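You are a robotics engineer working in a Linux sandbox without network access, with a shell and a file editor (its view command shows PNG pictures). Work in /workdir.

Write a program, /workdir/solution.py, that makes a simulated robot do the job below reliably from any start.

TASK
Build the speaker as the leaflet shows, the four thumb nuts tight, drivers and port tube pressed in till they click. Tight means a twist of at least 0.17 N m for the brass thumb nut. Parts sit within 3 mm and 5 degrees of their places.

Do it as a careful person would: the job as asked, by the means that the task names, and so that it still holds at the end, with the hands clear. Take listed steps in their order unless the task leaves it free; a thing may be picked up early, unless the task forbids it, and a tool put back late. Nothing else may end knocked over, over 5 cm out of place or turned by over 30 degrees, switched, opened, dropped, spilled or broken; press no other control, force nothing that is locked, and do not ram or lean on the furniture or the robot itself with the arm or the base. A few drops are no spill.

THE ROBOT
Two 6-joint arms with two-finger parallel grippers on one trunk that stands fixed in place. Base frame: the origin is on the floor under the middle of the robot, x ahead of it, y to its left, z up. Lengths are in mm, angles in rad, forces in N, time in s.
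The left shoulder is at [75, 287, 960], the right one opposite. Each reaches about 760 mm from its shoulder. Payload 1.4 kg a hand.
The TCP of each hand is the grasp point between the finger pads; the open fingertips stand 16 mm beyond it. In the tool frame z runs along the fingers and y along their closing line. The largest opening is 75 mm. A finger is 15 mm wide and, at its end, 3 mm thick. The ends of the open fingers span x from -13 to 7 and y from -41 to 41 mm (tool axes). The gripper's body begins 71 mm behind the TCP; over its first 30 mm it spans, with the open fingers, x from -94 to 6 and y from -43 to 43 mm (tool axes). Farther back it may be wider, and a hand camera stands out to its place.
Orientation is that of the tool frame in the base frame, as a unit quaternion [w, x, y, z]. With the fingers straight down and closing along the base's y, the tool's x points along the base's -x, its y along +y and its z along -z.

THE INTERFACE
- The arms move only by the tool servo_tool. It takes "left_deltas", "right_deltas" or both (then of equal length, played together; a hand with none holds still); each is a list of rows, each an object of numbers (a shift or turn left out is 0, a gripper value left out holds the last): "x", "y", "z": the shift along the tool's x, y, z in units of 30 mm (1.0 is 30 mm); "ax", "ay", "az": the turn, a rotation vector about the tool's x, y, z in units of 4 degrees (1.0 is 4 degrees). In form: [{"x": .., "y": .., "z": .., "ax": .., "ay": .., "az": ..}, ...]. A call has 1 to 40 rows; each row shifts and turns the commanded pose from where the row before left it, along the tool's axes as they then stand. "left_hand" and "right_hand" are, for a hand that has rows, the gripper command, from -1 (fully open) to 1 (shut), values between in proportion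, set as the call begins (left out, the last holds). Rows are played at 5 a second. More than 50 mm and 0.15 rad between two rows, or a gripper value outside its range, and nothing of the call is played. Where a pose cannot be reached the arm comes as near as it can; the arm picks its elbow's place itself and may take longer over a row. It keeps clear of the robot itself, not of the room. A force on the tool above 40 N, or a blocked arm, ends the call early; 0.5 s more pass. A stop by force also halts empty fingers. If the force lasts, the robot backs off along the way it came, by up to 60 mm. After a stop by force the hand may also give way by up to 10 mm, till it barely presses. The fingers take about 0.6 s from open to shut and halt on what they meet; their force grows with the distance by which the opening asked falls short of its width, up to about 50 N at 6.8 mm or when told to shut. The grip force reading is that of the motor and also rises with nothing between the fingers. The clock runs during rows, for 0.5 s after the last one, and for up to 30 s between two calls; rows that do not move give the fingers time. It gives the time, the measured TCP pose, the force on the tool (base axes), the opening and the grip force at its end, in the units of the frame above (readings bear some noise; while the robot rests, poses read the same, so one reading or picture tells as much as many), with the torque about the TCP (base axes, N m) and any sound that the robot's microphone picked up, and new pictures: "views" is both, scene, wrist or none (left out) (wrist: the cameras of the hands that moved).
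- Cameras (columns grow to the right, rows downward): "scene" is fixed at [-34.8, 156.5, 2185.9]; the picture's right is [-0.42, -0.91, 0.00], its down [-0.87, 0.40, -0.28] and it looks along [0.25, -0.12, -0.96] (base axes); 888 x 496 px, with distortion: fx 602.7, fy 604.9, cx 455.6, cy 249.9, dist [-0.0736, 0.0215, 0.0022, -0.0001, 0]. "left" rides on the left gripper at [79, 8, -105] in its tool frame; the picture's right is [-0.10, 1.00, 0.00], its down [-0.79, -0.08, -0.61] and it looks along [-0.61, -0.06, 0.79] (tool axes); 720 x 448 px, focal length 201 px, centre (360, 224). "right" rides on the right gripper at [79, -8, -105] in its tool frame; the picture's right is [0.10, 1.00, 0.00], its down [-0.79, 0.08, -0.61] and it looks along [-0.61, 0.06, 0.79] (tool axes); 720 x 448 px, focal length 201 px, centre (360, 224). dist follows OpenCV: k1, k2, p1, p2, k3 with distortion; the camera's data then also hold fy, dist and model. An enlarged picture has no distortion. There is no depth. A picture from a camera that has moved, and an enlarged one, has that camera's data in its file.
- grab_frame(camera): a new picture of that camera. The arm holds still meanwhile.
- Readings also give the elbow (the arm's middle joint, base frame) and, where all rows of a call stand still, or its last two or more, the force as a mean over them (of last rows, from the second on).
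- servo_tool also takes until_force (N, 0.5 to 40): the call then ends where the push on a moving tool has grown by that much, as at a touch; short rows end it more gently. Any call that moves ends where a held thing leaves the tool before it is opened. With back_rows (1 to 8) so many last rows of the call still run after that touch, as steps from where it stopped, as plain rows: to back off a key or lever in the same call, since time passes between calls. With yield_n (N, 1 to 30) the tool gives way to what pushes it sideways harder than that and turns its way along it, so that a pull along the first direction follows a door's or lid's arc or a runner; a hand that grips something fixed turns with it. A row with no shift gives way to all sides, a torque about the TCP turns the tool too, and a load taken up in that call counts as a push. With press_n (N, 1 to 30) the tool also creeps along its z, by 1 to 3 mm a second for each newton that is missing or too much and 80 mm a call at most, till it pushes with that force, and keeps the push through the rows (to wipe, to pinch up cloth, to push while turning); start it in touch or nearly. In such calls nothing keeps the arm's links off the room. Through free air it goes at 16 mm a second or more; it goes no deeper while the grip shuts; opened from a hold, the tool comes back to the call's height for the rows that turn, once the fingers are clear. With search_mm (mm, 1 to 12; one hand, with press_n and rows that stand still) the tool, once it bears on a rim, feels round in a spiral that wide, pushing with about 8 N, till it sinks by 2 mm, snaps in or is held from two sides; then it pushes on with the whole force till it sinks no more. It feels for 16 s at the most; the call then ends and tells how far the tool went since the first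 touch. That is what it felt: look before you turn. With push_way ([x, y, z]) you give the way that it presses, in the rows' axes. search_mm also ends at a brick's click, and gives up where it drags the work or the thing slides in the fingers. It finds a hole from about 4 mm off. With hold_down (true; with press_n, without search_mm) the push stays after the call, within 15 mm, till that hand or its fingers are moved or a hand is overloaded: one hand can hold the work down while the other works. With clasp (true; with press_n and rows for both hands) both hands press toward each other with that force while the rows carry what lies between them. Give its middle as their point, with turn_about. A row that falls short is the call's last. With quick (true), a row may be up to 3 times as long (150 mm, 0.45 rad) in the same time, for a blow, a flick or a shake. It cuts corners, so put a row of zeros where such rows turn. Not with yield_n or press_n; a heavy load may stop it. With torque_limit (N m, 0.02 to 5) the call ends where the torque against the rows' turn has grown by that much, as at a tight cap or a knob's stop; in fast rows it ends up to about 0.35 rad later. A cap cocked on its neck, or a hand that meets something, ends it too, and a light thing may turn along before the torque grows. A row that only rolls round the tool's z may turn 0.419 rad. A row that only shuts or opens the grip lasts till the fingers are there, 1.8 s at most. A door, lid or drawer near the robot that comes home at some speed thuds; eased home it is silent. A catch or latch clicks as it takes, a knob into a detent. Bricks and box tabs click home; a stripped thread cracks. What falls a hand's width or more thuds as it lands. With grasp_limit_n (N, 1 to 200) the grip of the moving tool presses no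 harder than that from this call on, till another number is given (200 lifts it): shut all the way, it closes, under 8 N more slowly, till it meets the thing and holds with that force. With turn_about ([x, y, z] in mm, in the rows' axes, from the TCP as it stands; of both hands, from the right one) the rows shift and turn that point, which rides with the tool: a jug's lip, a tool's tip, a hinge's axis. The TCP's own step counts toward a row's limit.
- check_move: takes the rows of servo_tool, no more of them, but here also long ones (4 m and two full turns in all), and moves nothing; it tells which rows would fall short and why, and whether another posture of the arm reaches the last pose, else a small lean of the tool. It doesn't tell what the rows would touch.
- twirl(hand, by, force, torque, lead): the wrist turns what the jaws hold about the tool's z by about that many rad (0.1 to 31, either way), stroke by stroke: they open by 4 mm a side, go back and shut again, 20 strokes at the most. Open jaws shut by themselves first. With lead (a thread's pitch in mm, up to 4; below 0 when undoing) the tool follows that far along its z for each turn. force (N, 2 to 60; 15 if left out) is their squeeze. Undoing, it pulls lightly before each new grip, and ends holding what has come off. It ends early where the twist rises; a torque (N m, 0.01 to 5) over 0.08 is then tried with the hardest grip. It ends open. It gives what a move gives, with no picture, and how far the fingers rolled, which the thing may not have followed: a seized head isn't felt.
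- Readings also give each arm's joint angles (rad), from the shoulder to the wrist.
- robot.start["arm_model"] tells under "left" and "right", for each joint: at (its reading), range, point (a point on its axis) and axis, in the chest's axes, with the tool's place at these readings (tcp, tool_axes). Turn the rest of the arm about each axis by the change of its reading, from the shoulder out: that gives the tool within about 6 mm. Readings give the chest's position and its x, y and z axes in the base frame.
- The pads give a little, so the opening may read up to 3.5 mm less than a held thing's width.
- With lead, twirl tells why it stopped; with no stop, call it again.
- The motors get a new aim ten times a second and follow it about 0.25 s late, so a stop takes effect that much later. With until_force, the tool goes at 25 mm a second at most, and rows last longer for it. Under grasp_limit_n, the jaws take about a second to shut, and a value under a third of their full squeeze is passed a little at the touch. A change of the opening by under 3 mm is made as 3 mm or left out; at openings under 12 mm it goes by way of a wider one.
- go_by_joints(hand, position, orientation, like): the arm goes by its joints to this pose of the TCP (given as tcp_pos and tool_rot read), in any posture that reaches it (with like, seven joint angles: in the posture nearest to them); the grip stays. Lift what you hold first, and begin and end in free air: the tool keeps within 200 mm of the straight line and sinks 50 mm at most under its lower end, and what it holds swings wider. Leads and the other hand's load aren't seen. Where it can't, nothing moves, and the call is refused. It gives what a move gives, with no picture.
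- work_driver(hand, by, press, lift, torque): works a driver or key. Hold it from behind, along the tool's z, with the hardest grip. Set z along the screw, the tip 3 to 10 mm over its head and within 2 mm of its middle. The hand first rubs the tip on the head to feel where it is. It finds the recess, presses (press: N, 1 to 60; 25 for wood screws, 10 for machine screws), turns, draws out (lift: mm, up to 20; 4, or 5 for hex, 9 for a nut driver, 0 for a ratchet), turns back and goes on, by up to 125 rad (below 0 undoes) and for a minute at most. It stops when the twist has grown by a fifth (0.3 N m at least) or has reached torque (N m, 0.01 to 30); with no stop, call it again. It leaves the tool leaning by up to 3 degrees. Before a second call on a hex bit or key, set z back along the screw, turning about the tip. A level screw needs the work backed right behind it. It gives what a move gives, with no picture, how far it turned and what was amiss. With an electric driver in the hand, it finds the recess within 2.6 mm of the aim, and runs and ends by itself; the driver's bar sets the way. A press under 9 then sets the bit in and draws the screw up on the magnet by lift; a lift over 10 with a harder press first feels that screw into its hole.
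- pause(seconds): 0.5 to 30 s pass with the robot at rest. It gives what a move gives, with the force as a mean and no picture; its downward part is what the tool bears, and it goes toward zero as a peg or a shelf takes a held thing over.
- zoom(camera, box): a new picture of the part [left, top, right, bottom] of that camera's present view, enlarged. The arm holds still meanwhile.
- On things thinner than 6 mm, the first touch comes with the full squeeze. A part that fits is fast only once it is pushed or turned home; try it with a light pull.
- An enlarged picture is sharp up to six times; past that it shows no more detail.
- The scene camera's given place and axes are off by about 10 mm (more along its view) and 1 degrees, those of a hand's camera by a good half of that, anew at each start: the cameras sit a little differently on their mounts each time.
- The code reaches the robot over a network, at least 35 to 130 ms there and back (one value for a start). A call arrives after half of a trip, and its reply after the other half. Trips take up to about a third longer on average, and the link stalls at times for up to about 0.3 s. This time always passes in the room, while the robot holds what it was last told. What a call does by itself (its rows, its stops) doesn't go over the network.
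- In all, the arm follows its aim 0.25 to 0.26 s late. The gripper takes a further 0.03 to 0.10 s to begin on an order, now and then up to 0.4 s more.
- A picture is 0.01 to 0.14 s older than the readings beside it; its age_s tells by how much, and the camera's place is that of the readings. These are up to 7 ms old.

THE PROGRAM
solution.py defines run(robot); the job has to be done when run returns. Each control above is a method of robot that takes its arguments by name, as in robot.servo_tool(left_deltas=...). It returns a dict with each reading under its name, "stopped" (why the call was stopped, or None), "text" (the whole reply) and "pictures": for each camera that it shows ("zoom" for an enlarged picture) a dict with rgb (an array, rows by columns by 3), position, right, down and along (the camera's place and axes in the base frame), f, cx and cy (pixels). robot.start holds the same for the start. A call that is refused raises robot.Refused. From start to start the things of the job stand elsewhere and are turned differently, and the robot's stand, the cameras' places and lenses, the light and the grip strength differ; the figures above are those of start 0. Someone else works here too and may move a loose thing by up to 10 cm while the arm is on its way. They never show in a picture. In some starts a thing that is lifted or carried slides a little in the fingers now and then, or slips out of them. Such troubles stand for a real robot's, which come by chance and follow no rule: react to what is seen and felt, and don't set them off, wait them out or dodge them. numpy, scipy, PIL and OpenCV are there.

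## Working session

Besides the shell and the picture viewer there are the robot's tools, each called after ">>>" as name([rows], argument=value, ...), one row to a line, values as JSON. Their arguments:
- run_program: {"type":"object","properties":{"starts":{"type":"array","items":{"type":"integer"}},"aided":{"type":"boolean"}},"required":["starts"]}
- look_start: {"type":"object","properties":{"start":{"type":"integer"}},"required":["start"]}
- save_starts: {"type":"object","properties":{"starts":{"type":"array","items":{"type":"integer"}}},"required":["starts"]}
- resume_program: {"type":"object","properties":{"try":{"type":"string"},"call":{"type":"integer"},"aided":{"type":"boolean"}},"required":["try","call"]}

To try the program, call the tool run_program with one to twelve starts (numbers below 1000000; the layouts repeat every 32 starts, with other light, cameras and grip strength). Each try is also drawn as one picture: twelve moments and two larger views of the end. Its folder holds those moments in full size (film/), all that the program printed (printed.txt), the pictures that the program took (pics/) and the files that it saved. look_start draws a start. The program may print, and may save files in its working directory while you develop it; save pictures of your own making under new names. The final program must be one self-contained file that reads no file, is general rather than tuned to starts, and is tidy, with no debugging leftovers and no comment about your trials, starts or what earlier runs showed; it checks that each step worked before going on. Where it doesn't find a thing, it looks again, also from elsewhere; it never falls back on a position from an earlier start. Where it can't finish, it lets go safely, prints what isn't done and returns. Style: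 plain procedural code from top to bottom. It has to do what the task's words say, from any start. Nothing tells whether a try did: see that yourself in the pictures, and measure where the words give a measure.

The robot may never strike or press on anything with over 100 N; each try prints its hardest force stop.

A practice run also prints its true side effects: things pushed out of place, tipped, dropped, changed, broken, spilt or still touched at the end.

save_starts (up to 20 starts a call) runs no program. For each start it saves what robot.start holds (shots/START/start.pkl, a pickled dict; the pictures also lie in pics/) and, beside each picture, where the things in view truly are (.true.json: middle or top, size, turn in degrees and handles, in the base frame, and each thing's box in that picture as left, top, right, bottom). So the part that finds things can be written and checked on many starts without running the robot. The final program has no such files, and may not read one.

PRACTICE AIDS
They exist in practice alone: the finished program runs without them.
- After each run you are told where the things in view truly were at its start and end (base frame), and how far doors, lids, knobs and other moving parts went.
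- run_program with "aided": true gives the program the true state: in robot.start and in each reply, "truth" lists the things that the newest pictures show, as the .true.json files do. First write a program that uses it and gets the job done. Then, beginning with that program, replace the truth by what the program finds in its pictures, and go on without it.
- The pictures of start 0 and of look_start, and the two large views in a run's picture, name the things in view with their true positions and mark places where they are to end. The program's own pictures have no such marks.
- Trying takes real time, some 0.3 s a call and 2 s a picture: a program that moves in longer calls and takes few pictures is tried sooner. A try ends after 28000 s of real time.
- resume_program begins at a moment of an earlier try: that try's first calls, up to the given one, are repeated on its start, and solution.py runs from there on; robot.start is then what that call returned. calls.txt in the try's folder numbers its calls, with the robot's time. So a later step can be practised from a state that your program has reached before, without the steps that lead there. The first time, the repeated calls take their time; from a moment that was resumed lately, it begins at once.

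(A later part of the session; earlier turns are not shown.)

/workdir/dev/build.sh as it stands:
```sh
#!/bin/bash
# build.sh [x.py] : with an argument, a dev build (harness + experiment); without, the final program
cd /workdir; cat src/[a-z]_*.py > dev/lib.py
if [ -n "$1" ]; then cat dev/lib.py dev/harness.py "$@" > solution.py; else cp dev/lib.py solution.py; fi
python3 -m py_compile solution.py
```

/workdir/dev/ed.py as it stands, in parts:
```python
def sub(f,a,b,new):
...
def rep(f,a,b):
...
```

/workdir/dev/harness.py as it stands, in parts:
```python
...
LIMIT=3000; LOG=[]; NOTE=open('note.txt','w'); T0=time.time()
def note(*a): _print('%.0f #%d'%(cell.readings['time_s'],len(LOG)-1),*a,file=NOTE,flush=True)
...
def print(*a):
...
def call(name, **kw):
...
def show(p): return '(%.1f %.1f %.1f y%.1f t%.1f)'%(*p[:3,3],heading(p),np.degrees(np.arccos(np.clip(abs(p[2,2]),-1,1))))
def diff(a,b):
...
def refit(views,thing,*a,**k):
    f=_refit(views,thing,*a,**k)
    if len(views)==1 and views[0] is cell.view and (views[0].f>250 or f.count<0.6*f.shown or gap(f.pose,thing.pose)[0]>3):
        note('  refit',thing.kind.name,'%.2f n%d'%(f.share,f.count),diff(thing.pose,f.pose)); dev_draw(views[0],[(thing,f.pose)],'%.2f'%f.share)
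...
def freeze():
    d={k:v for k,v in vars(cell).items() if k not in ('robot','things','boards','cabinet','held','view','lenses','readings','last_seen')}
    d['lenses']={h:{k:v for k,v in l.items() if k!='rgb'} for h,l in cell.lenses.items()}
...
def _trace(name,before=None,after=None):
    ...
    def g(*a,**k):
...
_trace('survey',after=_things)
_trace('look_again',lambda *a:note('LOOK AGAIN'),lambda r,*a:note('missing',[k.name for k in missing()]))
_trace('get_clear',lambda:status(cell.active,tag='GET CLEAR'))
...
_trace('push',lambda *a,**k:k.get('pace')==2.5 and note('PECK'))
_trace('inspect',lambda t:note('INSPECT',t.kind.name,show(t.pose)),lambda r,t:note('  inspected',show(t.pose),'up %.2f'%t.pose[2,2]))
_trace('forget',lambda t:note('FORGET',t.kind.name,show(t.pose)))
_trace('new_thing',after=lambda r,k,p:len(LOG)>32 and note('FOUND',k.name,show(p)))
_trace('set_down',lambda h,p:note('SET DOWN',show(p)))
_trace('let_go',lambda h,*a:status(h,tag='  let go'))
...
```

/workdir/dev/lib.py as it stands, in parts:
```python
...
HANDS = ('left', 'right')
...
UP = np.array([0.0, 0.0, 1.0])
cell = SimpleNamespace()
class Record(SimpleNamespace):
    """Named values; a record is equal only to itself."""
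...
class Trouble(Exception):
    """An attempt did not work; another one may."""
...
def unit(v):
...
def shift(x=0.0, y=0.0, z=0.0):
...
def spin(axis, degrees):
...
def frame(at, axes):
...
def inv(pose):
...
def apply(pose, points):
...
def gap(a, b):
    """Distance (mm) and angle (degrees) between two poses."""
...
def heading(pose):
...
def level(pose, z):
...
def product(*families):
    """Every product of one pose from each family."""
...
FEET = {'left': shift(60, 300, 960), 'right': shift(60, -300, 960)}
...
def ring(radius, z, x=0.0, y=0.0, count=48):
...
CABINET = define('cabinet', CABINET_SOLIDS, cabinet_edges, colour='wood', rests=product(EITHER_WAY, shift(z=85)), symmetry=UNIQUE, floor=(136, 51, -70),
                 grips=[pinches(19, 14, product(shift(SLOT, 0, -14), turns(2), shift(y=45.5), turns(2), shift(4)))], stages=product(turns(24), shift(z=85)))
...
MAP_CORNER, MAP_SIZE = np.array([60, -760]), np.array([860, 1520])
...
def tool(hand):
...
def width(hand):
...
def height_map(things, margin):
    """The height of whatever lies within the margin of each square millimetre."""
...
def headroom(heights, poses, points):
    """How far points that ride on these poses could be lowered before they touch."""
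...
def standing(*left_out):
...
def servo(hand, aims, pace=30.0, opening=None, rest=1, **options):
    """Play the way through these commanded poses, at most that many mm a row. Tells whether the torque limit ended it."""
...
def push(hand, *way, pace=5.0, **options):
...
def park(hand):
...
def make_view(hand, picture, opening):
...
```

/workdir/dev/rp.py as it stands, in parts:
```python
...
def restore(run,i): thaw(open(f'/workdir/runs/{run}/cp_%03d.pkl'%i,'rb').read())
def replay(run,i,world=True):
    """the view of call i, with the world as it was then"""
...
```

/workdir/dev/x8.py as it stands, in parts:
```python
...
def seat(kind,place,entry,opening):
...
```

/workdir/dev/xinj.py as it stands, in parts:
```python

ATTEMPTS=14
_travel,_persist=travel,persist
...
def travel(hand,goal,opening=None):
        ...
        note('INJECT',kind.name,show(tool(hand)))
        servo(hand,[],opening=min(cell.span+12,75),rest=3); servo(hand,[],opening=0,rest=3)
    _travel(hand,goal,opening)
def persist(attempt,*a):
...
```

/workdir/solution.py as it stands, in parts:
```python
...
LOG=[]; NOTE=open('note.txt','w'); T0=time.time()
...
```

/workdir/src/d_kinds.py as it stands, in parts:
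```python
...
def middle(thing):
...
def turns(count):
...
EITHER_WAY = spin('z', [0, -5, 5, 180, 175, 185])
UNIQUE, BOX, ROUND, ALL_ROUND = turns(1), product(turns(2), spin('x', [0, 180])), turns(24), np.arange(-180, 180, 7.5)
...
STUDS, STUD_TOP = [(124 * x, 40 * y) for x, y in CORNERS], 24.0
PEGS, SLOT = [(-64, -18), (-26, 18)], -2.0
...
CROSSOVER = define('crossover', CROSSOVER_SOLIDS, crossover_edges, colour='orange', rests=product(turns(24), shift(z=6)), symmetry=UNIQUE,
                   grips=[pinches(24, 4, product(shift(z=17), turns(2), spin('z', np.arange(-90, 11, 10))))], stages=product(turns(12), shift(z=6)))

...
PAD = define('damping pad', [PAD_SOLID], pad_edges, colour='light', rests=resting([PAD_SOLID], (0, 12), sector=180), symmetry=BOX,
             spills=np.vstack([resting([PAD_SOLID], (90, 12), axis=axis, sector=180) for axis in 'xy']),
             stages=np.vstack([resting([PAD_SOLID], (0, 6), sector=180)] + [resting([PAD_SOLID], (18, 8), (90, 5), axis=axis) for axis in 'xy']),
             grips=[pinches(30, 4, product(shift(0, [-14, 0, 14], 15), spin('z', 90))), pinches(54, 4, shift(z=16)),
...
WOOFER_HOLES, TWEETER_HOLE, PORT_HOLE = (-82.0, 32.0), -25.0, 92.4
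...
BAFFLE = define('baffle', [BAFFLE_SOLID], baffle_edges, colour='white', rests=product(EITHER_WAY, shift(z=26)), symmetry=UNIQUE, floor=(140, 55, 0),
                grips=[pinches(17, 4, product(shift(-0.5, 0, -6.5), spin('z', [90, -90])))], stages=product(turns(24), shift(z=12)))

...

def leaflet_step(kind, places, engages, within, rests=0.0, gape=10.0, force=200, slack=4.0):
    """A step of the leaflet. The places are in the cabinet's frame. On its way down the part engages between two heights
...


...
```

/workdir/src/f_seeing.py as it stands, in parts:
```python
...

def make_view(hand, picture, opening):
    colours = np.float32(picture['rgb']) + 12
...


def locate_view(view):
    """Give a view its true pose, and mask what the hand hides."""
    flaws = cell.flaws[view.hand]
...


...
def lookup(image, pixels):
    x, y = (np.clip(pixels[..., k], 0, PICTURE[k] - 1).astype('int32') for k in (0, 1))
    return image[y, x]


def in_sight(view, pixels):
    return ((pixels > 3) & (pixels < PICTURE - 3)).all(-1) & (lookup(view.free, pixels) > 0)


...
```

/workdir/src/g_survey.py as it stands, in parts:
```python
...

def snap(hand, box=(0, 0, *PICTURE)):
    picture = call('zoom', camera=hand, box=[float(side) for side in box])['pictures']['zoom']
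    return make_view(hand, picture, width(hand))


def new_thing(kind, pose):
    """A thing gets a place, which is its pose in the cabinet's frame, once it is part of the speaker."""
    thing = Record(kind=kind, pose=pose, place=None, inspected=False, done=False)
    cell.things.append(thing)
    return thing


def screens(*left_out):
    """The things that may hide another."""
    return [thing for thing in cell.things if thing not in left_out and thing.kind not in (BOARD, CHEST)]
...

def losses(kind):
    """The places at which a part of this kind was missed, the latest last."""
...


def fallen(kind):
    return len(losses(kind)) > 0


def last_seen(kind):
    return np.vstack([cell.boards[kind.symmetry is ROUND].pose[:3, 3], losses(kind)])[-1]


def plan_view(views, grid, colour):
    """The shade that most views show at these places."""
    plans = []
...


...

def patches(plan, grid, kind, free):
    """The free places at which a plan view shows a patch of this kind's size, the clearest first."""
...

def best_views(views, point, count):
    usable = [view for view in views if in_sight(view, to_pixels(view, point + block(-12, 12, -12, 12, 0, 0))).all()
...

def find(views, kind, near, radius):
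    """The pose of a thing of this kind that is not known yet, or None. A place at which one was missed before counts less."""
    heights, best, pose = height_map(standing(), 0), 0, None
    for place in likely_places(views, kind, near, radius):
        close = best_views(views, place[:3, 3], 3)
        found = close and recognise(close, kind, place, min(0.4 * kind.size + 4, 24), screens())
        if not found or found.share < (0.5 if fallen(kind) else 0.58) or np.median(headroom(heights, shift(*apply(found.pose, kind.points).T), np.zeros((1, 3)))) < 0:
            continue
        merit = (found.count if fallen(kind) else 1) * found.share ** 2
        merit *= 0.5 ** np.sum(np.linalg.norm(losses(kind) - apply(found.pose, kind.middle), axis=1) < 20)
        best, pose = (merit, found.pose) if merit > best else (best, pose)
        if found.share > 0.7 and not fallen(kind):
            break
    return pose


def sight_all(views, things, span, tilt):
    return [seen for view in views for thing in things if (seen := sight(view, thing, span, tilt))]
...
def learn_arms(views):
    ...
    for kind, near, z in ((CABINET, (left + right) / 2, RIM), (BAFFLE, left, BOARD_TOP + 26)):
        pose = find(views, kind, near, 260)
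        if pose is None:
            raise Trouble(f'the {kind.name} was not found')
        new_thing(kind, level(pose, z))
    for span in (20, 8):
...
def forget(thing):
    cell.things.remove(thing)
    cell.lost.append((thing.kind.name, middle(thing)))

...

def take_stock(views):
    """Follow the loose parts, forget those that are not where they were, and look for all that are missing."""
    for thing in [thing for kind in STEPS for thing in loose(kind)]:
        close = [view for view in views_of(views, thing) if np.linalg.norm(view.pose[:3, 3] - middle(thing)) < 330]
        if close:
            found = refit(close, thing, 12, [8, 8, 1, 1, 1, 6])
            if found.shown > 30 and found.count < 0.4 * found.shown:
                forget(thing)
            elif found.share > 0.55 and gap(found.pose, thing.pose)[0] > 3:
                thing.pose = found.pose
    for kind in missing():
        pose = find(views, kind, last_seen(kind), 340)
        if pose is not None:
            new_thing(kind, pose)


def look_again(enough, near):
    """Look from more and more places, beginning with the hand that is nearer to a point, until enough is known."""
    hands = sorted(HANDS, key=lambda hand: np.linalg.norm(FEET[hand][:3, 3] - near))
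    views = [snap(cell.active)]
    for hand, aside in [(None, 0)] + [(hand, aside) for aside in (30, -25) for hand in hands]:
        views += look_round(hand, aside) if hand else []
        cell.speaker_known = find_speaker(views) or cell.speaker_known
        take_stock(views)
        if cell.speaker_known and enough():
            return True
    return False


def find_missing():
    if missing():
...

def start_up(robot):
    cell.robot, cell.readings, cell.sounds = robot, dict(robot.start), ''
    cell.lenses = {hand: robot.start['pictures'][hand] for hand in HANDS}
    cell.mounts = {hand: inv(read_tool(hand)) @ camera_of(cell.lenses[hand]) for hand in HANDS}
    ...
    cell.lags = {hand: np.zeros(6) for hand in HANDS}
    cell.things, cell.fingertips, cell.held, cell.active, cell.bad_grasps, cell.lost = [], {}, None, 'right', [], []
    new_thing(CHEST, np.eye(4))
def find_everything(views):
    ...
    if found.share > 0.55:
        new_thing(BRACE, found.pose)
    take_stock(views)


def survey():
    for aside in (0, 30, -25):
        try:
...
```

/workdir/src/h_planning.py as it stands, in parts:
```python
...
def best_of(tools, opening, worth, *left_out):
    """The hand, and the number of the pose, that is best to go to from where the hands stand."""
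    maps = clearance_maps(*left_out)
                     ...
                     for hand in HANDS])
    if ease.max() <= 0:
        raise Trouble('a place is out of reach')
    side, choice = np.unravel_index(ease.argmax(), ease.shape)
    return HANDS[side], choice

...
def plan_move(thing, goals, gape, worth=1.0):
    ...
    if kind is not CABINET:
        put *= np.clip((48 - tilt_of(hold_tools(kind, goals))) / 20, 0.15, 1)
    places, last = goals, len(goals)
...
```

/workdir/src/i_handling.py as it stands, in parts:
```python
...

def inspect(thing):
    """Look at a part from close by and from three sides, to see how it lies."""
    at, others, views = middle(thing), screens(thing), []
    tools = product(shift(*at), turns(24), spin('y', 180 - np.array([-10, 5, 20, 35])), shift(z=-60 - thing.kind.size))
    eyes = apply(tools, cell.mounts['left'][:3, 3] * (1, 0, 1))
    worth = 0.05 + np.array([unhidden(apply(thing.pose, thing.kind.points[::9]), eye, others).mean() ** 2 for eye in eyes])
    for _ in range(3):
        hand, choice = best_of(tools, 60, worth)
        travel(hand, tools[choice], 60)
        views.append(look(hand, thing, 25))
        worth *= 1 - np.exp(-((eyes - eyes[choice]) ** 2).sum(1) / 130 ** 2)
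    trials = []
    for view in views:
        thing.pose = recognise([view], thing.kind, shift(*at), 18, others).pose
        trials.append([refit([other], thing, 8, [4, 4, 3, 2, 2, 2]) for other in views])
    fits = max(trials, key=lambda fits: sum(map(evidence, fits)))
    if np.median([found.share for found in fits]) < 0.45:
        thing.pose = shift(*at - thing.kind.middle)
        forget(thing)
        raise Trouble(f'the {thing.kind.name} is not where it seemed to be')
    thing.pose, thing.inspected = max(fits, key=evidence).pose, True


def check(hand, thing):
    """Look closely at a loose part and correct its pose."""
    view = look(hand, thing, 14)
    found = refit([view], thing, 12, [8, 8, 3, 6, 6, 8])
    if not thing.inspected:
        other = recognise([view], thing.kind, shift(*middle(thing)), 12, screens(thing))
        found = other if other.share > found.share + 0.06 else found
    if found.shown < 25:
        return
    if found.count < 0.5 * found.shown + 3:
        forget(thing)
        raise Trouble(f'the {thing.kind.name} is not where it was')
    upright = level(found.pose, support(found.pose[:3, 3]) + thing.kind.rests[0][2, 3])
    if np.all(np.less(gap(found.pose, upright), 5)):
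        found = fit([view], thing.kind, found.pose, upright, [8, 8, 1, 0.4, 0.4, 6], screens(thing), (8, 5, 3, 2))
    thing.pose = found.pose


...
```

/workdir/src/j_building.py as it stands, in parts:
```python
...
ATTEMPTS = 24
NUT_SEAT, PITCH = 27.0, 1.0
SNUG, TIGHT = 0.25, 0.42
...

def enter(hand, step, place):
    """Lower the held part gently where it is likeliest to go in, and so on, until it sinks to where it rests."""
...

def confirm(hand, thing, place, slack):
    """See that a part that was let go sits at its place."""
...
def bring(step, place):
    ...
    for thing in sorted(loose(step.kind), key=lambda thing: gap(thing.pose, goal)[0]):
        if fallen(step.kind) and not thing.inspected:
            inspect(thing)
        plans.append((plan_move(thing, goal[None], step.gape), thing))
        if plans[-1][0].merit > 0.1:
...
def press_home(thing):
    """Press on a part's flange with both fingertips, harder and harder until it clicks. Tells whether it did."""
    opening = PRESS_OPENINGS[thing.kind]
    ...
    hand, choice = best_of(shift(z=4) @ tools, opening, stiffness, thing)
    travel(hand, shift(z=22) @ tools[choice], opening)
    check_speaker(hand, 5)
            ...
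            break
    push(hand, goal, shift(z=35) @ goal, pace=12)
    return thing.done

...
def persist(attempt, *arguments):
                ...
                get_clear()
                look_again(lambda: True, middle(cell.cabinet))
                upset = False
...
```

```bash
cd /workdir/dev && cp -r ../src /tmp/src_033 && python3 - <<'E'
from ed import *
# ---- pictures
sub('f_seeing.py','def make_view','def locate_view','''def take_view(camera, box):
    picture = call('zoom', camera=camera, box=[float(side) for side in box])['pictures']['zoom']
    colours = np.float32(picture['rgb']) + 12
    return Record(pose=camera_of(picture), f=picture['f'], centre=np.array([picture['cx'], picture['cy']]), log=np.log(colours),
                  smooth=cv2.GaussianBlur(colours, (0, 0), 0.9), free=np.ones(colours.shape[:2], 'uint8'))


''')
rep('f_seeing.py','''"""Give a view its true pose, and mask what the hand hides."""''','''"""Give a hand's view its true pose, and mask what the hand hides."""''')
rep('f_seeing.py','np.clip(pixels[..., k], 0, PICTURE[k] - 1)','np.clip(pixels[..., k], 0, image.shape[1 - k] - 1)')
rep('f_seeing.py','(pixels < PICTURE - 3)','(pixels + 3 < view.free.shape[::-1])')
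sub('g_survey.py','def snap','def new_thing','''def snap(hand, box=(0, 0, *PICTURE)):
    view = take_view(hand, box)
    view.hand, view.opening, view.told = hand, width(hand), view.pose
    locate_view(view)
    return view


def overview():
    """A picture from the fixed camera, with the hands out of the way."""
    park(cell.active)
    return take_view('scene', (0, 0, *cell.lenses['scene']['rgb'].shape[1::-1]))


''')
sub('g_survey.py','def losses','def plan_view','''def fallen(kind):
    """Whether a part of this kind has been missed, so that it may lie anywhere and anyhow."""
    return kind.name in cell.lost


def last_seen(kind):
    return cell.lost.get(kind.name, cell.boards[kind.symmetry is ROUND].pose[:3, 3])


''')
sub('g_survey.py','def patches','def best_views','''def patches(plan, grid, kind, free, least):
    """The free places at which a plan view shows a patch of this kind's size, the clearest first."""
    half = int(kind.size / 4) + 6
    headings = np.arange(0, 180, 7.5) if kind.size > 100 else np.zeros(1)
    scores = []
    for turn in headings:
        outer = apply(spin('z', turn) @ kind.rests[0], kind.points) if kind.size > 100 else ring(0.5 * kind.size + 3, 0)
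        inner = cv2.fillConvexPoly(np.zeros((2 * half + 1,) * 2, 'float32'), cv2.convexHull(np.int32(outer[:, 1::-1] / 4 + half + 0.5)), 1)
        around = cv2.dilate(inner, np.ones((11, 11))) - cv2.dilate(inner, np.ones((3, 3)))
        scores.append(cv2.filter2D(plan, -1, inner / inner.sum() - around / around.sum(), borderType=cv2.BORDER_CONSTANT))
    score, turn = np.max(scores, 0) * free, headings[np.argmax(scores, 0)]
    peaks = (score == ndimage.maximum_filter(score, half)) & (score > least)
    order = np.argsort(-score[peaks])[:12]
    return list(shift(*grid[peaks][order].T) @ spin('z', turn[peaks][order]))


def ground(kind):
    """A grid on the surfaces on which a thing of this kind may lie, and which of its places are free."""
    grid = table_grid(support(table_grid(0), screens() if fallen(kind) else ()))
    heights = height_map(standing(), 0 if fallen(kind) else 4)[tuple((grid[..., :2] - MAP_CORNER).astype(int).transpose(2, 0, 1))]
    return grid, on_table(grid) & (heights < grid[..., 2] + 13)


def contrast(views, grid):
    """How much these places differ from their surroundings, in any way."""
    plans = [plan_view(views, grid, colour) * weight for colour, weight in (('green', 2), ('wood', 1), ('light', 1))]
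    return np.minimum(sum(np.abs(plan - ndimage.median_filter(plan, 31)) for plan in plans), 1)


def likely_places(views, kind, near, radius):
    """Places that show this kind's colour; after a fall, also places that stand out in any way."""
    grid, free = ground(kind)
    free &= np.linalg.norm(grid[..., :2] - near[:2], axis=-1) < radius
    top = grid + UP * (apply(kind.rests[0], kind.points)[:, 2].max() - 4)
    places = patches(np.maximum(plan_view(views, top, kind.colour), -0.25), top, kind, free, 0)
    return places + (patches(contrast(views, grid + 16 * UP), grid + 16 * UP, kind, free, 0) if fallen(kind) else [])


def changed_places(kind):
    """Poses for a thing of this kind at the places where something has appeared since the last overview."""
    view = overview()
    offsets = [board.pose - refit([view], board, 60, [60, 60, 1, 0.1, 0.1, 2]).pose for board in cell.boards]
    view.pose[:3, 3] += np.mean(offsets, 0)[:3, 3]
    change = cv2.GaussianBlur(view.log - cell.overview.log, (0, 0), 1)
    change = np.abs(change - np.median(change, (0, 1))).max(-1)
    grid, free = ground(kind)
    plan = np.minimum(4 * lookup(change, to_pixels(view, grid + 16 * UP)), contrast([view], grid + 16 * UP))
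    return [place @ kind.rests[0] for place in patches(plan, grid, kind, free, 0.1)]


''')
sub('g_survey.py','def find(views','def sight_all','''def find(views, kind, near, radius):
    """The poses in which the views show a thing of this kind that is not known yet, the likeliest first."""
    heights, ranked = height_map(standing(), 0), []
    for place in likely_places(views, kind, near, radius):
        close = best_views(views, place[:3, 3], 3)
        found = close and recognise(close, kind, place, min(0.4 * kind.size + 4, 24), screens())
        if not found or found.share < (0.5 if fallen(kind) else 0.58):
            continue
        if np.median(headroom(heights, shift(*apply(found.pose, kind.points).T), np.zeros((1, 3)))) >= 0:
            weight = found.count / (1 + np.linalg.norm(found.pose[:2, 3] - near[:2]) / 300) if fallen(kind) else 1
            ranked.append((weight * found.share ** 2, found.pose))
            if found.share > 0.7 and not fallen(kind):
                break
    return [pose for _, pose in sorted(ranked, key=lambda entry: -entry[0])]


''')
rep('g_survey.py','''        pose = find(views, kind, near, 260)
        if pose is None:
            raise Trouble(f'the {kind.name} was not found')
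        new_thing(kind, level(pose, z))''','''        poses = find(views, kind, near, 260)
        if not poses:
            raise Trouble(f'the {kind.name} was not found')
        new_thing(kind, level(poses[0], z))''')
rep('g_survey.py',"cell.lost.append((thing.kind.name, middle(thing)))","cell.lost[thing.kind.name] = middle(thing)")
sub('g_survey.py','def take_stock','def start_up','''def take_stock(views):
    """Follow the loose parts, and forget those that are not where they were."""
    for thing in [thing for kind in STEPS for thing in loose(kind)]:
        close = [view for view in views_of(views, thing) if np.linalg.norm(view.pose[:3, 3] - middle(thing)) < 330]
        if close:
            found = refit(close, thing, 12, [8, 8, 1, 1, 1, 6])
            if found.shown > 30 and found.count < 0.4 * found.shown:
                forget(thing)
            elif found.share > 0.55 and gap(found.pose, thing.pose)[0] > 3:
                thing.pose = found.pose


def rounds(near):
    """The order in which to look round for something near a point: the hand, and how far aside."""
    hands = sorted(HANDS, key=lambda hand: np.linalg.norm(FEET[hand][:3, 3] - near))
    return [(hand, aside) for aside in (30, -25) for hand in hands]


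def look_again():
    """See where the speaker and the loose parts are, from more and more places until the speaker is found."""
    views = [snap(cell.active)]
    for hand, aside in [(None, 0), *rounds(middle(cell.cabinet))]:
        views += look_round(hand, aside) if hand else []
        cell.speaker_known = find_speaker(views) or cell.speaker_known
        if cell.speaker_known:
            return take_stock(views)
    raise Trouble('the speaker was not found')


''')
rep('g_survey.py',"cell.lenses = {hand: robot.start['pictures'][hand] for hand in HANDS}","cell.lenses = robot.start['pictures']")
rep('g_survey.py',"cell.bad_grasps, cell.lost = [], {}, None, 'right', [], []","cell.bad_grasps, cell.lost = [], {}, None, 'right', [], {}")
rep('g_survey.py','''        new_thing(BRACE, found.pose)
    take_stock(views)
''','''        new_thing(BRACE, found.pose)
    for kind in missing():
        for pose in find(views, kind, last_seen(kind), 340)[:1]:
            new_thing(kind, pose)
    cell.overview = overview()
''')
# ---- planning
rep('h_planning.py','''that is best to go to from where the hands stand."""''','''that is best to go to from where the hands stand. The hand is None if neither can."""''')
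rep('h_planning.py','''    if ease.max() <= 0:
        raise Trouble('a place is out of reach')
''','')
rep('h_planning.py','return HANDS[side], choice','return HANDS[side] if ease.max() > 0 else None, choice')
# ---- handling
sub('i_handling.py','def inspect','def check(','''def inspect(thing):
    """Look at a part from close by and from three sides, to see how it lies. Tells whether it is there."""
    kind, at, others, views = thing.kind, middle(thing), screens(thing), []
    tools = product(shift(*at), turns(24), spin('y', 180 - np.array([-10, 5, 20, 35, 48])), shift(z=-60 - kind.size))
    eyes = apply(tools, cell.mounts['left'][:3, 3] * (1, 0, 1))
    worth = 0.05 + np.array([unhidden(apply(thing.pose, kind.points[::9]), eye, others).mean() ** 2 for eye in eyes])
    for _ in range(3):
        hand, choice = best_of(tools, 60, worth)
        if hand is None:
            return False
        travel(hand, tools[choice], 60)
        views.append(look(hand, thing, 30))
        worth *= 1.01 - np.exp(-((eyes - eyes[choice]) ** 2).sum(1) / 130 ** 2)
    seats = cell.cabinet.pose @ shift(z=STEPS[kind].rests) @ STEPS[kind].places
    guesses = [thing.pose, *(seat for seat in seats if np.linalg.norm(seat[:2, 3] - at[:2]) < 30)]
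    guesses += [recognise([view], kind, shift(*at) @ spin('z', heading(thing.pose)), 22, others).pose for view in views]
    trials = []
    for thing.pose in guesses:
        trials.append([refit([view], thing, 8, [4, 4, 3, 2, 2, 2]) for view in views])
    fits = max(trials, key=lambda fits: sum(map(evidence, fits)))
    thing.inspected = np.median([found.share for found in fits]) > 0.45
    thing.pose = max(fits, key=evidence).pose if thing.inspected else guesses[0]
    return thing.inspected


def find_again(kind):
    """Look for a missing part: where the overview has changed, then with the hands' cameras from more and more places."""
    near, views, tried = last_seen(kind), [], []
    for hand, aside in [(None, 0), *rounds(near)]:
        views += look_round(hand, aside) if hand else []
        leads = find(views, kind, near, 500) if hand else changed_places(kind)
        for pose in [pose for pose in leads if all(gap(pose, old)[0] > 15 for old in tried)][:3]:
            thing = new_thing(kind, pose)
            try:
                if inspect(thing):
                    return
            finally:
                if not thing.inspected:
                    cell.things.remove(thing)
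            tried.append(pose)


def find_missing():
    """Look for the parts that are missing, then note how the table looks."""
    for kind in missing():
        find_again(kind)
    cell.overview = overview()


''')
rep('j_building.py','''        if fallen(step.kind) and not thing.inspected:
            inspect(thing)
''','''        if fallen(step.kind) and not thing.inspected and not inspect(thing):
            forget(thing)
            return False
''')
rep('j_building.py','look_again(lambda: True, middle(cell.cabinet))','look_again()')
rep('j_building.py','''        thing.pose = found.pose
        raise Trouble(f'the {thing.kind.name} is off its place')''','''        thing.pose, thing.inspected = found.pose, True
        raise Trouble(f'the {thing.kind.name} is off its place')''')
rep('j_building.py','''    travel(hand, shift(z=22) @ tools[choice], opening)''','''    if hand is None:
        raise Trouble(f'the {thing.kind.name} is out of reach')
    travel(hand, shift(z=22) @ tools[choice], opening)''')
rep('j_building.py','''            break
    push(hand, goal, shift(z=35) @ goal, pace=12)''','''            break
        lopsided = cell.readings[hand + '_wrist_torque'] @ goal[:3, 0]
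        goal = goal @ shift(z=16) @ spin('x', GIVE[4] * lopsided) @ shift(z=-16)
    push(hand, goal, shift(z=35) @ goal, pace=12)''')
rep('j_building.py','''"""Press on a part's flange with both fingertips, harder and harder until it clicks. Tells whether it did."""''','''"""Press on a part's flange evenly with both fingertips, harder and harder until it clicks. Tells whether it did."""''')
sub('j_building.py','def enter','def confirm','''def feel_stud(hand, step, place):
    """Touch a stud's top with the rim of the nut's hub. Gives the place, corrected along the line of sight by the height that was felt."""
    look_and_line_up(hand, step, place)
    pose = inv(cell.cabinet.pose) @ tool(hand)
    aside = shift(*4.5 * unit(pose[:2, 1])) @ place
    line_up(hand, aside, step.engages[0] + 5, 1.5)
    push(hand, over(aside, step.engages[0] - 9), pace=2.5)
    error = off_place(hand, place)[2] - STUD_TOUCH
    push(hand, over(aside, step.engages[0] + 9), pace=12, rest=0)
    ray = place[:3, 3] - apply(pose, cell.mounts[hand][:3, 3])
    slope = unit(ray[:2]) * min(np.hypot(*ray[:2]) / -ray[2], 0.85)
    return shift(*-error * slope, error) @ place if abs(error) < 4.5 else place


def enter(hand, step, place):
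    """Lower the held part gently where it is likeliest to go in, and so on, until it sinks to where it rests."""
    top, bottom = step.engages
    place = feel_stud(hand, step, place) if step.kind is NUT else place
    sight = (inv(cell.cabinet.pose) @ tool(hand))[:2, 1]
    across = ASIDES @ unit(sight)
    chance = (1 + ((ASIDES ** 2).sum(1) + across ** 2) / 8) ** -2.5
    for peck in range(24):
        aim = shift(*ASIDES[chance.argmax()]) @ place
        if peck % 4 == 0:
            look_and_line_up(hand, step, aim)
        if peck % 4 or np.hypot(*off_place(hand, aim)[:2]) > step.within:
            line_up(hand, aim, top + 4, step.within)
        above = off_place(hand, place)
        push(hand, over(aim, bottom - 6), pace=2.5)
        if step.wiggle and off_place(hand, place)[2] > bottom - 2.5:
            push(hand, *(over(aim @ spin('z', side * step.wiggle), bottom - 6) for side in (1, -1, 0)), pace=2)
        below = off_place(hand, place)
        if below[2] < bottom - 2.5 and sink(hand, step, place):
            return
        if not holding(hand):
            break
        for tried in (above, below):
            chance *= 1 - 0.55 * np.exp(-((ASIDES - tried[:2]) ** 2).sum(1) / step.within ** 2)
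        push(hand, over(aim, top + 8), pace=12, rest=0)
    raise Trouble(f'the {step.kind.name} does not go in')


''')
rep('j_building.py','NUT_SEAT, PITCH = 27.0, 1.0','STUD_TOUCH, NUT_SEAT, PITCH = 5.9, 27.0, 1.0')
sub('d_kinds.py','def leaflet_step',None,'''def leaflet_step(kind, places, engages, within, rests=0.0, gape=10.0, force=200, slack=4.0, wiggle=0.0):
    """A step of the leaflet. The places are in the cabinet's frame. On its way down the part engages between two heights over its
    place, lined up within so many mm and wiggled by so many degrees. It is let go at the height where it rests, the jaws parting
    by the gape, and must then be seen within the slack."""
    return Record(kind=kind, places=places, engages=engages, within=within, rests=rests, gape=gape, force=force, slack=slack, wiggle=wiggle)


STEPS = {step.kind: step for step in [
    leaflet_step(CROSSOVER, [shift(-45, 0, -67.5)], (13, 13), 0.8, gape=8),
    leaflet_step(PAD, [shift(x, 0, -50) for x in (-94, 50)], (10, 10), 1.0, rests=4, gape=4, force=8, slack=2.2),
    leaflet_step(BRACE, [shift(SLOT, 0, -36) @ spin('z', 90)], (70, 66), 0.7, wiggle=2.9),
    leaflet_step(BAFFLE, [shift(z=12)], (24, 24), 1.0, gape=8, wiggle=1.0),
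    leaflet_step(NUT, [shift(x, y, 32.5) for x, y in STUDS], (6.5, 6.5), 0.9, slack=5),
    leaflet_step(WOOFER, [shift(x, 0, 21) for x in WOOFER_HOLES], (32, 8), 1.3, rests=3, gape=8, slack=9),
    leaflet_step(TWEETER, [shift(TWEETER_HOLE, 0, 21)], (18, 16), 1.0, rests=3, gape=8, slack=8),
    leaflet_step(TUBE, [shift(PORT_HOLE, 0, 21)], (45, 42), 1.2, rests=3, gape=8, slack=9)]}


''')
rep('d_kinds.py',"stages=product(turns(12), shift(z=6)))","stages=product(turns(12), shift(z=6)),\n                   spills=product(turns(24), shift(z=12), np.vstack([spin(axis, [-20, 20]) for axis in 'xy'])))")
rep('d_kinds.py',"stages=product(turns(24), shift(z=12)))","stages=product(turns(24), shift(z=12)),\n                spills=product(EITHER_WAY, shift(z=[12, 50, 95]), spin('y', [-15, 0, 15])))")
rep('h_planning.py',"put *= np.clip((48 - tilt_of(hold_tools(kind, goals))) / 20, 0.15, 1)","put *= np.clip(((40 if kind.symmetry is ROUND else 48) - tilt_of(hold_tools(kind, goals))) / 20, 0.12, 1)")
E
grep -n "make_view\|losses\|cell.lost" ../src/* *.py | cut -c1-150
```

```text
../src/g_survey.py:123:    return kind.name in cell.lost
../src/g_survey.py:127:    return cell.lost.get(kind.name, cell.boards[kind.symmetry is ROUND].pose[:3, 3])
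../src/g_survey.py:309:    cell.lost[thing.kind.name] = middle(thing)
../src/g_survey.py:387:    cell.things, cell.fingertips, cell.held, cell.active, cell.bad_grasps, cell.lost = [], {}, None, 'right', [], {}
cal1.py:9:    h=e['kw']['camera']; v=make_view(p)
core.py:189:def make_view(picture):
cu.py:8:    v=replay(run,i); cell.lost=[(k.name,p)]; t=time.time()
fd.py:7:    cell.lost=[(k.name,p+(40,-50,100)) for k,p,t in T]; old=list(cell.things); t0=time.time()
fd2.py:7:    cell.lost=[(k.name,p+(40,-50,100)) for k,p,t in T]
harness.py:61:    cell.bad_grasps=[]; cell.lost=[]; vars(cell).update(d); cell.robot=robot; cell.things=[Record(**{'inspected':False,**t,'kind':KINDS[
lib.py:700:def make_view(hand, picture, opening):
lib.py:836:    return make_view(hand, picture, width(hand))
lib.py:938:def losses(kind):
lib.py:940:    return np.reshape([at for name, at in cell.lost if name == kind.name], (-1, 3))
lib.py:944:    return len(losses(kind)) > 0
lib.py:948:    return np.vstack([cell.boards[kind.symmetry is ROUND].pose[:3, 3], losses(kind)])[-1]
lib.py:1037:        merit *= 0.5 ** np.sum(np.linalg.norm(losses(kind) - apply(found.pose, kind.middle), axis=1) < 20)
lib.py:1112:    cell.lost.append((thing.kind.name, middle(thing)))
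lib.py:1195:    cell.things, cell.fingertips, cell.held, cell.active, cell.bad_grasps, cell.lost = [], {}, None, 'right', [], []
meas1.py:13:  v=make_view(P['070_zoom']); r=best(v,m,frame((471,158,774),-92),45,(-4,0,4),[30,30,30,6,6,6]); print(r['count'],r['share'],r['pose'])
meas1.py:19:    v=make_view(p); r=best(v,m,G,35,(-8,-4,0,4,8),[30,30,30,10,10,6],(20,15,12,10,8,5,3,2,2)); print(r['count'],r['share'],r['pose'],inv(r
rp.py:19:    cell.lost=[]; cell.bad_grasps=[]; d=pickle.loads(d); vars(cell).update(d); cell.things=[Record(**{'inspected':False,**t,'kind':KINDS[t['k
rp.py:27:    v=make_view(h,picture(e),e['state'][h+'_width']); v.tool=v.pose@inv(true_mount(h,cell.flaws[h]))
sv.py:13:    cell.flaws={h:FLAWS_USUAL.copy() for h in HANDS}; cell.things=[]; cell.lost=[]; cell.fingertips={}; cell.held=None; new_thing(CHEST,np.ey
sv.py:15:        h=HANDS[k//7]; v=make_view(h,pic(f),w)
```

```bash
cd /workdir/dev && python3 - <<'E'
from ed import *
sub('j_building.py','def feel_stud','def confirm','''def feel_stud(hand, step, place):
    """Touch a stud's top with the rim of the nut's hub. Gives the place, corrected along the line of sight by the height that was felt."""
    pose = inv(cell.cabinet.pose) @ tool(hand)
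    aside = shift(*4.5 * unit(pose[:2, 1])) @ place
    line_up(hand, aside, step.engages[0] + 5, 1.5)
    push(hand, over(aside, step.engages[0] - 9), pace=2.5)
    error = off_place(hand, place)[2] - STUD_TOUCH
    push(hand, over(aside, step.engages[0] + 9), pace=12, rest=0)
    ray = place[:3, 3] - apply(pose, cell.mounts[hand][:3, 3])
    slope = unit(ray[:2]) * min(np.hypot(*ray[:2]) / -ray[2], 0.85)
    return shift(*-error * slope, error) @ place if abs(error) < 4.5 else place


def enter(hand, step, place):
    """Lower the held part gently where it is likeliest to go in, and so on, until it sinks to where it rests."""
    top, bottom = step.engages
    across = ASIDES @ unit((inv(cell.cabinet.pose) @ tool(hand))[:2, 1])
    chance = (1 + ((ASIDES ** 2).sum(1) + across ** 2) / 8) ** -2.5
    for peck in range(24):
        aside = shift(*ASIDES[chance.argmax()])
        if peck % 4 == 0:
            look_and_line_up(hand, step, aside @ place)
            goal = feel_stud(hand, step, place) if step.kind is NUT else place
        aim = aside @ goal
        if peck % 4 or step.kind is NUT or np.hypot(*off_place(hand, aim)[:2]) > step.within:
            line_up(hand, aim, top + 4, step.within)
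        above = off_place(hand, goal)
        push(hand, over(aim, bottom - 6), pace=2.5)
        if step.wiggle and off_place(hand, goal)[2] > bottom - 2.5:
            push(hand, *(over(aim @ spin('z', side * step.wiggle), bottom - 6) for side in (1, -1, 0)), pace=2)
        below = off_place(hand, goal)
        if below[2] < bottom - 2.5 and sink(hand, step, goal):
            return
        if not holding(hand):
            break
        for tried in (above, below):
            chance *= 1 - 0.55 * np.exp(-((ASIDES - tried[:2]) ** 2).sum(1) / step.within ** 2)
        push(hand, over(aim, top + 8), pace=12, rest=0)
    raise Trouble(f'the {step.kind.name} does not go in')


''')
rep('g_survey.py',"return take_view('scene', (0, 0, *cell.lenses['scene']['rgb'].shape[1::-1]))","return take_view('scene', (0, 0, *cell.scene_size))")
rep('g_survey.py',"cell.lenses = robot.start['pictures']","cell.lenses, cell.scene_size = robot.start['pictures'], robot.start['pictures']['scene']['rgb'].shape[1::-1]")
s=open('harness.py').read()
s=s.replace("'readings','last_seen')","'readings','last_seen','overview')").replace("cell.lost=[]; vars(cell).update(d);","vars(cell).update(d); cell.scene_size=(888,496); cell.lost=cell.lost if isinstance(cell.lost,dict) else dict(cell.lost);")
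s=s.replace("_trace('look_again',lambda *a:note('LOOK AGAIN'),lambda r,*a:note('missing',[k.name for k in missing()]))","""_trace('look_again',lambda *a:note('LOOK AGAIN'))
def _truth(kind):
    return ['%d %d %d y%d t%d'%(*t['centre'],t['yaw'],t['tilt']) for t in LOG[-1]['r'].get('truth') or [] if t['name'].endswith(kind.name)]
_trace('changed_places',after=lambda r,k:note('CHANGED',k.name,[show(shift(*apply(p,k.middle))) for p in r[:4]],'TRUE',_truth(k),'cab',_truth(CABINET),show(shift(*middle(cell.cabinet)))))
_trace('look_round',lambda h,a=0:note('LOOK ROUND',h,a))
_trace('feel_stud',after=lambda r,h,s,p:note('FELT',diff(p,r)))
_trace('press',after=lambda r,h,g,f:note('  press',f,'F%.0f'%cell.readings[h+'_force'][2],'Tx %.2f'%(cell.readings[h+'_wrist_torque']@g[:3,0])))""")
s=s.replace("lambda r,t:note('  inspected',show(t.pose),'up %.2f'%t.pose[2,2])","lambda r,t:note('  inspected',r,show(shift(*middle(t)-t.pose[:3,3])@t.pose),'up %.2f'%t.pose[2,2],'TRUE',_truth(t.kind))")
s=s.replace("lambda t:note('INSPECT',t.kind.name,show(t.pose))","lambda t:note('INSPECT',t.kind.name,show(shift(*middle(t))))")
s=s.replace("_trace('new_thing',after=lambda r,k,p:len(LOG)>32 and note('FOUND',k.name,show(p)))\n","")
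s=s.replace("views[0] is cell.view","views[0] is getattr(cell,'view',None)")
open('harness.py','w').write(s)
s=open('rp.py').read()
s=s.replace("cell.lost=[]; cell.bad_grasps=[]; d=pickle.loads(d); vars(cell).update(d);","cell.lost={}; cell.bad_grasps=[]; d=pickle.loads(d); vars(cell).update(d); cell.lost=dict(cell.lost);")
s=s.replace("def replay(run","""def make_view(h,p,w):
    real=lib.call; lib.call=lambda *a,**k:{'pictures':{'zoom':p}}
    v=take_view(h,(0,0,1,1)); lib.call=real
    if h!='scene': v.hand,v.opening,v.told=h,w,v.pose; locate_view(v)
    return v
def replay(run""").replace("""    v=make_view(h,picture(e),e['state'][h+'_width']); v.tool""","""    if h=='scene': return make_view(h,picture(e),0)
    v=make_view(h,picture(e),e['state'][h+'_width']); v.tool""")
open('rp.py','w').write(s)
s=open('xinj.py').read()
s=s.replace("ATTEMPTS=14","ATTEMPTS=9; LIMIT=2400").replace("servo(hand,[],opening=0,rest=3)\n","servo(hand,[],opening=0,rest=3); raise Trouble('dropped')\n")
open('xinj.py','w').write(s)
E
cat sumry.py; cat sv.py; ./build.sh dev/xinj.py
```

```text
import sys,re,glob
for d in sorted(glob.glob(f'/workdir/runs/{sys.argv[1]}*')):
    out=d.split('/')[-1]+':'; cur=None; pecks=0; ev=[]
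    for l in open(d+'/note.txt'):
        w=l.split()
        if len(w)<3: continue
        if w[2]=='TAKE':
            name=l.split('TAKE ')[1].split(' (')[0].split()[-1][:2].upper(); m=re.search(r'(left|right) span [\d.]+ \(.*? t([\d.]+)\)',l)
            out+=' %s%s%s'%(name,m.group(1)[0],'>' if ' stop ' in l else '')
        elif w[2]=='REPLAN': out+='~'
        elif w[2]=='FORGET': out+=' (%s lost %s)'%(w[1],l.split('FORGET ')[1].split(' (')[0].split()[-1][:2].upper())
        elif w[2]=='LOOK': out+=' L'
        elif w[2]=='PECK': out+='.'
        elif w[2]=='PRINT': out+=' <%s %s>'%(w[1],' '.join(w[3:]).replace('; trying again','').replace('the ','').replace('stopped in row ','r')[:42])
        elif w[2]=='tight': out+=' T' if w[3]=='True' else ' t'
        elif w[2]=='pressed': out+='P' if w[3]=='True' else 'p'
        elif w[2]=='HEARD' and 'snap' not in l: out+=' {%s %s}'%(w[1],' '.join(w[3:]))
    print(out,w[0]+'s')
from rp import *
import json,sys,time,resource
def survey_views(run):
    d=f'/workdir/runs/{run}/pics'
    def pic(f):
        p=json.load(open(f[:-3]+'json')); p['rgb']=cv2.imread(f)[:,:,::-1].copy(); return p
    files=sorted(glob.glob(d+'/*_zoom.png'),key=lambda f:int(f.split('/')[-1].split('_')[0]))[:14]
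    r0=log('031_start34')[0][0]
    cell.readings=r0['state']; cell.mounts={h:inv(read_tool(h))@camera_of(r0['pics'][h]) for h in HANDS}
    try:
        L,E=log(run); ws=[e['state'][e['kw']['camera']+'_width'] for e in E[:14]]; cell.readings=L[0]['state']; cell.mounts={h:inv(read_tool(h))@camera_of(L[0]['pics'][h]) for h in HANDS}
    except FileNotFoundError: ws=([74.9]+[0]*6)*2
    cell.flaws={h:FLAWS_USUAL.copy() for h in HANDS}; cell.things=[]; cell.lost=[]; cell.fingertips={}; cell.held=None; new_thing(CHEST,np.eye(4)); V=[]
    for k,(f,w) in enumerate(zip(files,ws)):
        h=HANDS[k//7]; v=make_view(h,pic(f),w)
        if k%7==0:
            cell.fingertips[h],_=find_fingertips(v); cell.flaws[h][15:18]=FINGERTIPS-apply(cell.mounts[h],cell.fingertips[h])
        else: V.append(v)
    return V
if __name__=='__main__':
    for run in sys.argv[1:]:
        t=time.time(); V=survey_views(run); find_everything(V)
        print(run,'%.0fs'%(time.time()-t),resource.getrusage(0).ru_maxrss//1000,'MB',[k.name for k in missing()],' '.join('%s(%d %d %d t%d)'%(t.kind.name.split()[-1][:2],*middle(t),180-tilt_of(t.pose)) for t in cell.things[3:] if t.kind is not LEAFLET),flush=True)
```

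```bash
cd /workdir/dev && python3 - <<'E'
s=open('sumry.py').read()
s=s.replace("elif w[2]=='LOOK': out+=' L'","elif w[2]=='LOOK': out+=' L' if w[3]=='AGAIN' else 'R'*(int(w[1][1:])>20)\n        elif w[2]=='inspected': out+='+' if w[3]=='True' else '-'\n        elif w[2]=='CHANGED': out+='C'")
s=s.replace("print(out,w[0]+'s')","out=re.sub(r' <(#\\d+) dropped> \\(#\\d+ lost ..\\) L',r'!\\1',re.sub(r' \\{#\\d+ thud\\}','',out)); out=re.sub(r'\\.{5,}',lambda m:'.%d'%len(m.group(0)),out)\n    print(out[:900],w[0]+'s')")
open('sumry.py','w').write(s)
E
echo "LIMIT=420; VICTIMS={CROSSOVER:1,PAD:1,BRACE:1}" > /tmp/x1.py; ./build.sh dev/xinj.py /tmp/x1.py
```

```text
(no output)
```

>>> run_program(starts=[79,87,65], aided=true)

```text
start 79: the program ran to its end; ended at 164 s after 66 calls; force stops 0; side effects: none; picture: runs/034_start79/film.png
truly, at the start (base frame, mm): speaker cabinet middle [581.0, 53.0, 794.0], turned -89.0 degrees; crossover middle [476.0, 261.0, 765.0], turned -141.0 degrees; window brace middle [454.0, 460.0, 782.0], turned -86.0 degrees; damping pad middle [365.0, 445.0, 768.0], turned 124.0 degrees; damping pad middle [389.0, 374.0, 768.0], turned -106.0 degrees; speaker baffle middle [577.0, 383.0, 768.0], turned -86.0 degrees; woofer middle [585.0, -155.0, 768.0], turned -27.0 degrees; woofer middle [502.0, -363.0, 768.0], turned -23.0 degrees; tweeter middle [499.0, -161.0, 761.0], turned 128.0 degrees; port tube middle [604.0, -304.0, 765.0], turned 144.0 degrees; brass thumb nut middle [415.0, -224.0, 755.0], turned 103.0 degrees; brass thumb nut middle [398.0, -62.0, 747.0], turned 36.0 degrees; brass thumb nut middle [314.0, -290.0, 751.0], turned -88.0 degrees; brass thumb nut middle [325.0, -242.0, 750.0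], turned -16.0 degrees; driver parts board middle [495.0, -262.0, 746.0], turned -90.0 degrees; cabinet parts board middle [490.0, 377.0, 753.0], turned -86.0 degrees
truly, at the end (base frame, mm): speaker cabinet middle [442.0, 98.0, 794.0], turned -135.0 degrees; crossover middle [472.0, 262.0, 765.0], turned -141.0 degrees; window brace middle [454.0, 460.0, 782.0], turned -86.0 degrees; damping pad middle [365.0, 445.0, 768.0], turned 124.0 degrees; damping pad middle [389.0, 374.0, 768.0], turned -106.0 degrees; speaker baffle middle [577.0, 383.0, 768.0], turned -86.0 degrees; woofer middle [585.0, -155.0, 768.0], turned -27.0 degrees; woofer middle [502.0, -363.0, 768.0], turned -23.0 degrees; tweeter middle [499.0, -161.0, 761.0], turned 128.0 degrees; port tube middle [604.0, -304.0, 765.0], turned 144.0 degrees; brass thumb nut middle [415.0, -224.0, 755.0], turned 103.0 degrees; brass thumb nut middle [398.0, -62.0, 747.0], turned 36.0 degrees; brass thumb nut middle [314.0, -290.0, 751.0], turned -88.0 degrees; brass thumb nut middle [325.0, -242.0, 750.0], turned -16.0 degrees; cabinet parts board middle [490.0, 377.0, 753.0], turned -86.0 degrees
on.py", line 1943, in refit
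    f=_refit(views,thing,*a,**k)
  File "solution.py", line 1046, in refit
    turn = [0] if thing.kind.symmetry is ROUND or span < 4 else [-spread[5] / 2, 0, spread[5] / 2]
                  ^^^^^^^^^^^^^^^^^^^
AttributeError: 'Record' object has no attribute 'symmetry'

t 164 real 130 from 23:55

start 87: the program ran to its end; ended at 101 s after 34 calls; force stops 0; side effects: none; picture: runs/034_start87/film.png
truly, at the start (base frame, mm): speaker cabinet middle [470.0, -86.0, 794.0], turned -93.0 degrees; crossover middle [404.0, 159.0, 768.0], turned -59.0 degrees; window brace middle [407.0, 310.0, 782.0], turned -89.0 degrees; damping pad middle [326.0, 266.0, 768.0], turned 84.0 degrees; damping pad middle [330.0, 164.0, 768.0], turned 1.0 degrees; speaker baffle middle [527.0, 227.0, 768.0], turned -89.0 degrees; woofer middle [337.0, -202.0, 760.0], turned 39.0 degrees; woofer middle [445.0, -522.0, 768.0], turned -9.0 degrees; tweeter middle [435.0, -296.0, 761.0], turned -130.0 degrees; port tube middle [569.0, -520.0, 765.0], turned -78.0 degrees; brass thumb nut middle [628.0, -332.0, 747.0], turned 40.0 degrees; brass thumb nut middle [507.0, -313.0, 755.0], turned -31.0 degrees; brass thumb nut middle [273.0, -427.0, 750.0], turned 22.0 degrees; brass thumb nut middle [417.0, -398.0, 755.0], turned -172.0 degrees; cabinet parts board middle [439.0, 226.0, 753.0], turned -89.0 degrees; driver parts board middle [443.0, -412.0, 746.0], turned -90.0 degrees
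truly, at the end (base frame, mm): speaker cabinet middle [470.0, -86.0, 794.0], turned -93.0 degrees; crossover middle [404.0, 159.0, 768.0], turned -59.0 degrees; window brace middle [407.0, 310.0, 782.0], turned -89.0 degrees; damping pad middle [326.0, 266.0, 768.0], turned 84.0 degrees; damping pad middle [330.0, 164.0, 768.0], turned 1.0 degrees; speaker baffle middle [527.0, 227.0, 768.0], turned -89.0 degrees; woofer middle [337.0, -202.0, 760.0], turned 39.0 degrees; woofer middle [445.0, -522.0, 768.0], turned -9.0 degrees; tweeter middle [435.0, -296.0, 761.0], turned -130.0 degrees; port tube middle [569.0, -520.0, 765.0], turned -78.0 degrees; brass thumb nut middle [628.0, -332.0, 747.0], turned 40.0 degrees; brass thumb nut middle [507.0, -313.0, 755.0], turned -31.0 degrees; brass thumb nut middle [273.0, -427.0, 750.0], turned 22.0 degrees; brass thumb nut middle [417.0, -398.0, 755.0], turned -172.0 degrees; driver parts board middle [443.0, -412.0, 746.0], turned -90.0 degrees; cabinet parts board middle [439.0, 226.0, 753.0], turned -89.0 degrees
on.py", line 1943, in refit
    f=_refit(views,thing,*a,**k)
  File "solution.py", line 1046, in refit
    turn = [0] if thing.kind.symmetry is ROUND or span < 4 else [-spread[5] / 2, 0, spread[5] / 2]
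                  ^^^^^^^^^^^^^^^^^^^
AttributeError: 'Record' object has no attribute 'symmetry'

t 101 real 85 from 23:55

start 65: the program ran to its end; ended at 170 s after 68 calls; force stops 0; side effects: none; picture: runs/034_start65/film.png
truly, at the start (base frame, mm): speaker cabinet middle [419.0, -57.0, 794.0], turned -95.0 degrees; crossover middle [419.0, 214.0, 768.0], turned 160.0 degrees; window brace middle [393.0, 363.0, 782.0], turned -85.0 degrees; damping pad middle [313.0, 355.0, 768.0], turned -77.0 degrees; damping pad middle [319.0, 261.0, 768.0], turned 80.0 degrees; speaker baffle middle [518.0, 289.0, 768.0], turned -85.0 degrees; woofer middle [506.0, -288.0, 768.0], turned 44.0 degrees; woofer middle [356.0, -393.0, 768.0], turned 99.0 degrees; tweeter middle [553.0, -184.0, 753.0], turned 91.0 degrees; port tube middle [561.0, -492.0, 765.0], turned 138.0 degrees; brass thumb nut middle [322.0, -258.0, 755.0], turned 3.0 degrees; brass thumb nut middle [407.0, -298.0, 755.0], turned -144.0 degrees; brass thumb nut middle [424.0, -510.0, 755.0], turned -87.0 degrees; brass thumb nut middle [578.0, -409.0, 755.0], turned 133.0 degrees; driver parts board middle [450.0, -388.0, 746.0], turned -93.0 degrees; cabinet parts board middle [431.0, 281.0, 753.0], turned -85.0 degrees
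truly, at the end (base frame, mm): speaker cabinet middle [323.0, -14.0, 794.0], turned -91.0 degrees; crossover middle [397.0, 180.0, 762.0], turned 159.0 degrees; window brace middle [393.0, 363.0, 782.0], turned -85.0 degrees; damping pad middle [313.0, 355.0, 768.0], turned -77.0 degrees; damping pad middle [319.0, 261.0, 768.0], turned 80.0 degrees; speaker baffle middle [518.0, 289.0, 768.0], turned -85.0 degrees; woofer middle [506.0, -288.0, 768.0], turned 44.0 degrees; woofer middle [356.0, -393.0, 768.0], turned 99.0 degrees; tweeter middle [553.0, -184.0, 753.0], turned 91.0 degrees; port tube middle [561.0, -492.0, 765.0], turned 138.0 degrees; brass thumb nut middle [322.0, -258.0, 755.0], turned 3.0 degrees; brass thumb nut middle [407.0, -298.0, 755.0], turned -144.0 degrees; brass thumb nut middle [424.0, -510.0, 755.0], turned -87.0 degrees; brass thumb nut middle [578.0, -409.0, 755.0], turned 133.0 degrees; cabinet parts board middle [431.0, 281.0, 753.0], turned -85.0 degrees; driver parts board middle [450.0, -388.0, 746.0], turned -93.0 degrees
on.py", line 1943, in refit
    f=_refit(views,thing,*a,**k)
  File "solution.py", line 1046, in refit
    turn = [0] if thing.kind.symmetry is ROUND or span < 4 else [-spread[5] / 2, 0, spread[5] / 2]
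                  ^^^^^^^^^^^^^^^^^^^
AttributeError: 'Record' object has no attribute 'symmetry'

t 170 real 135 from 23:55
```

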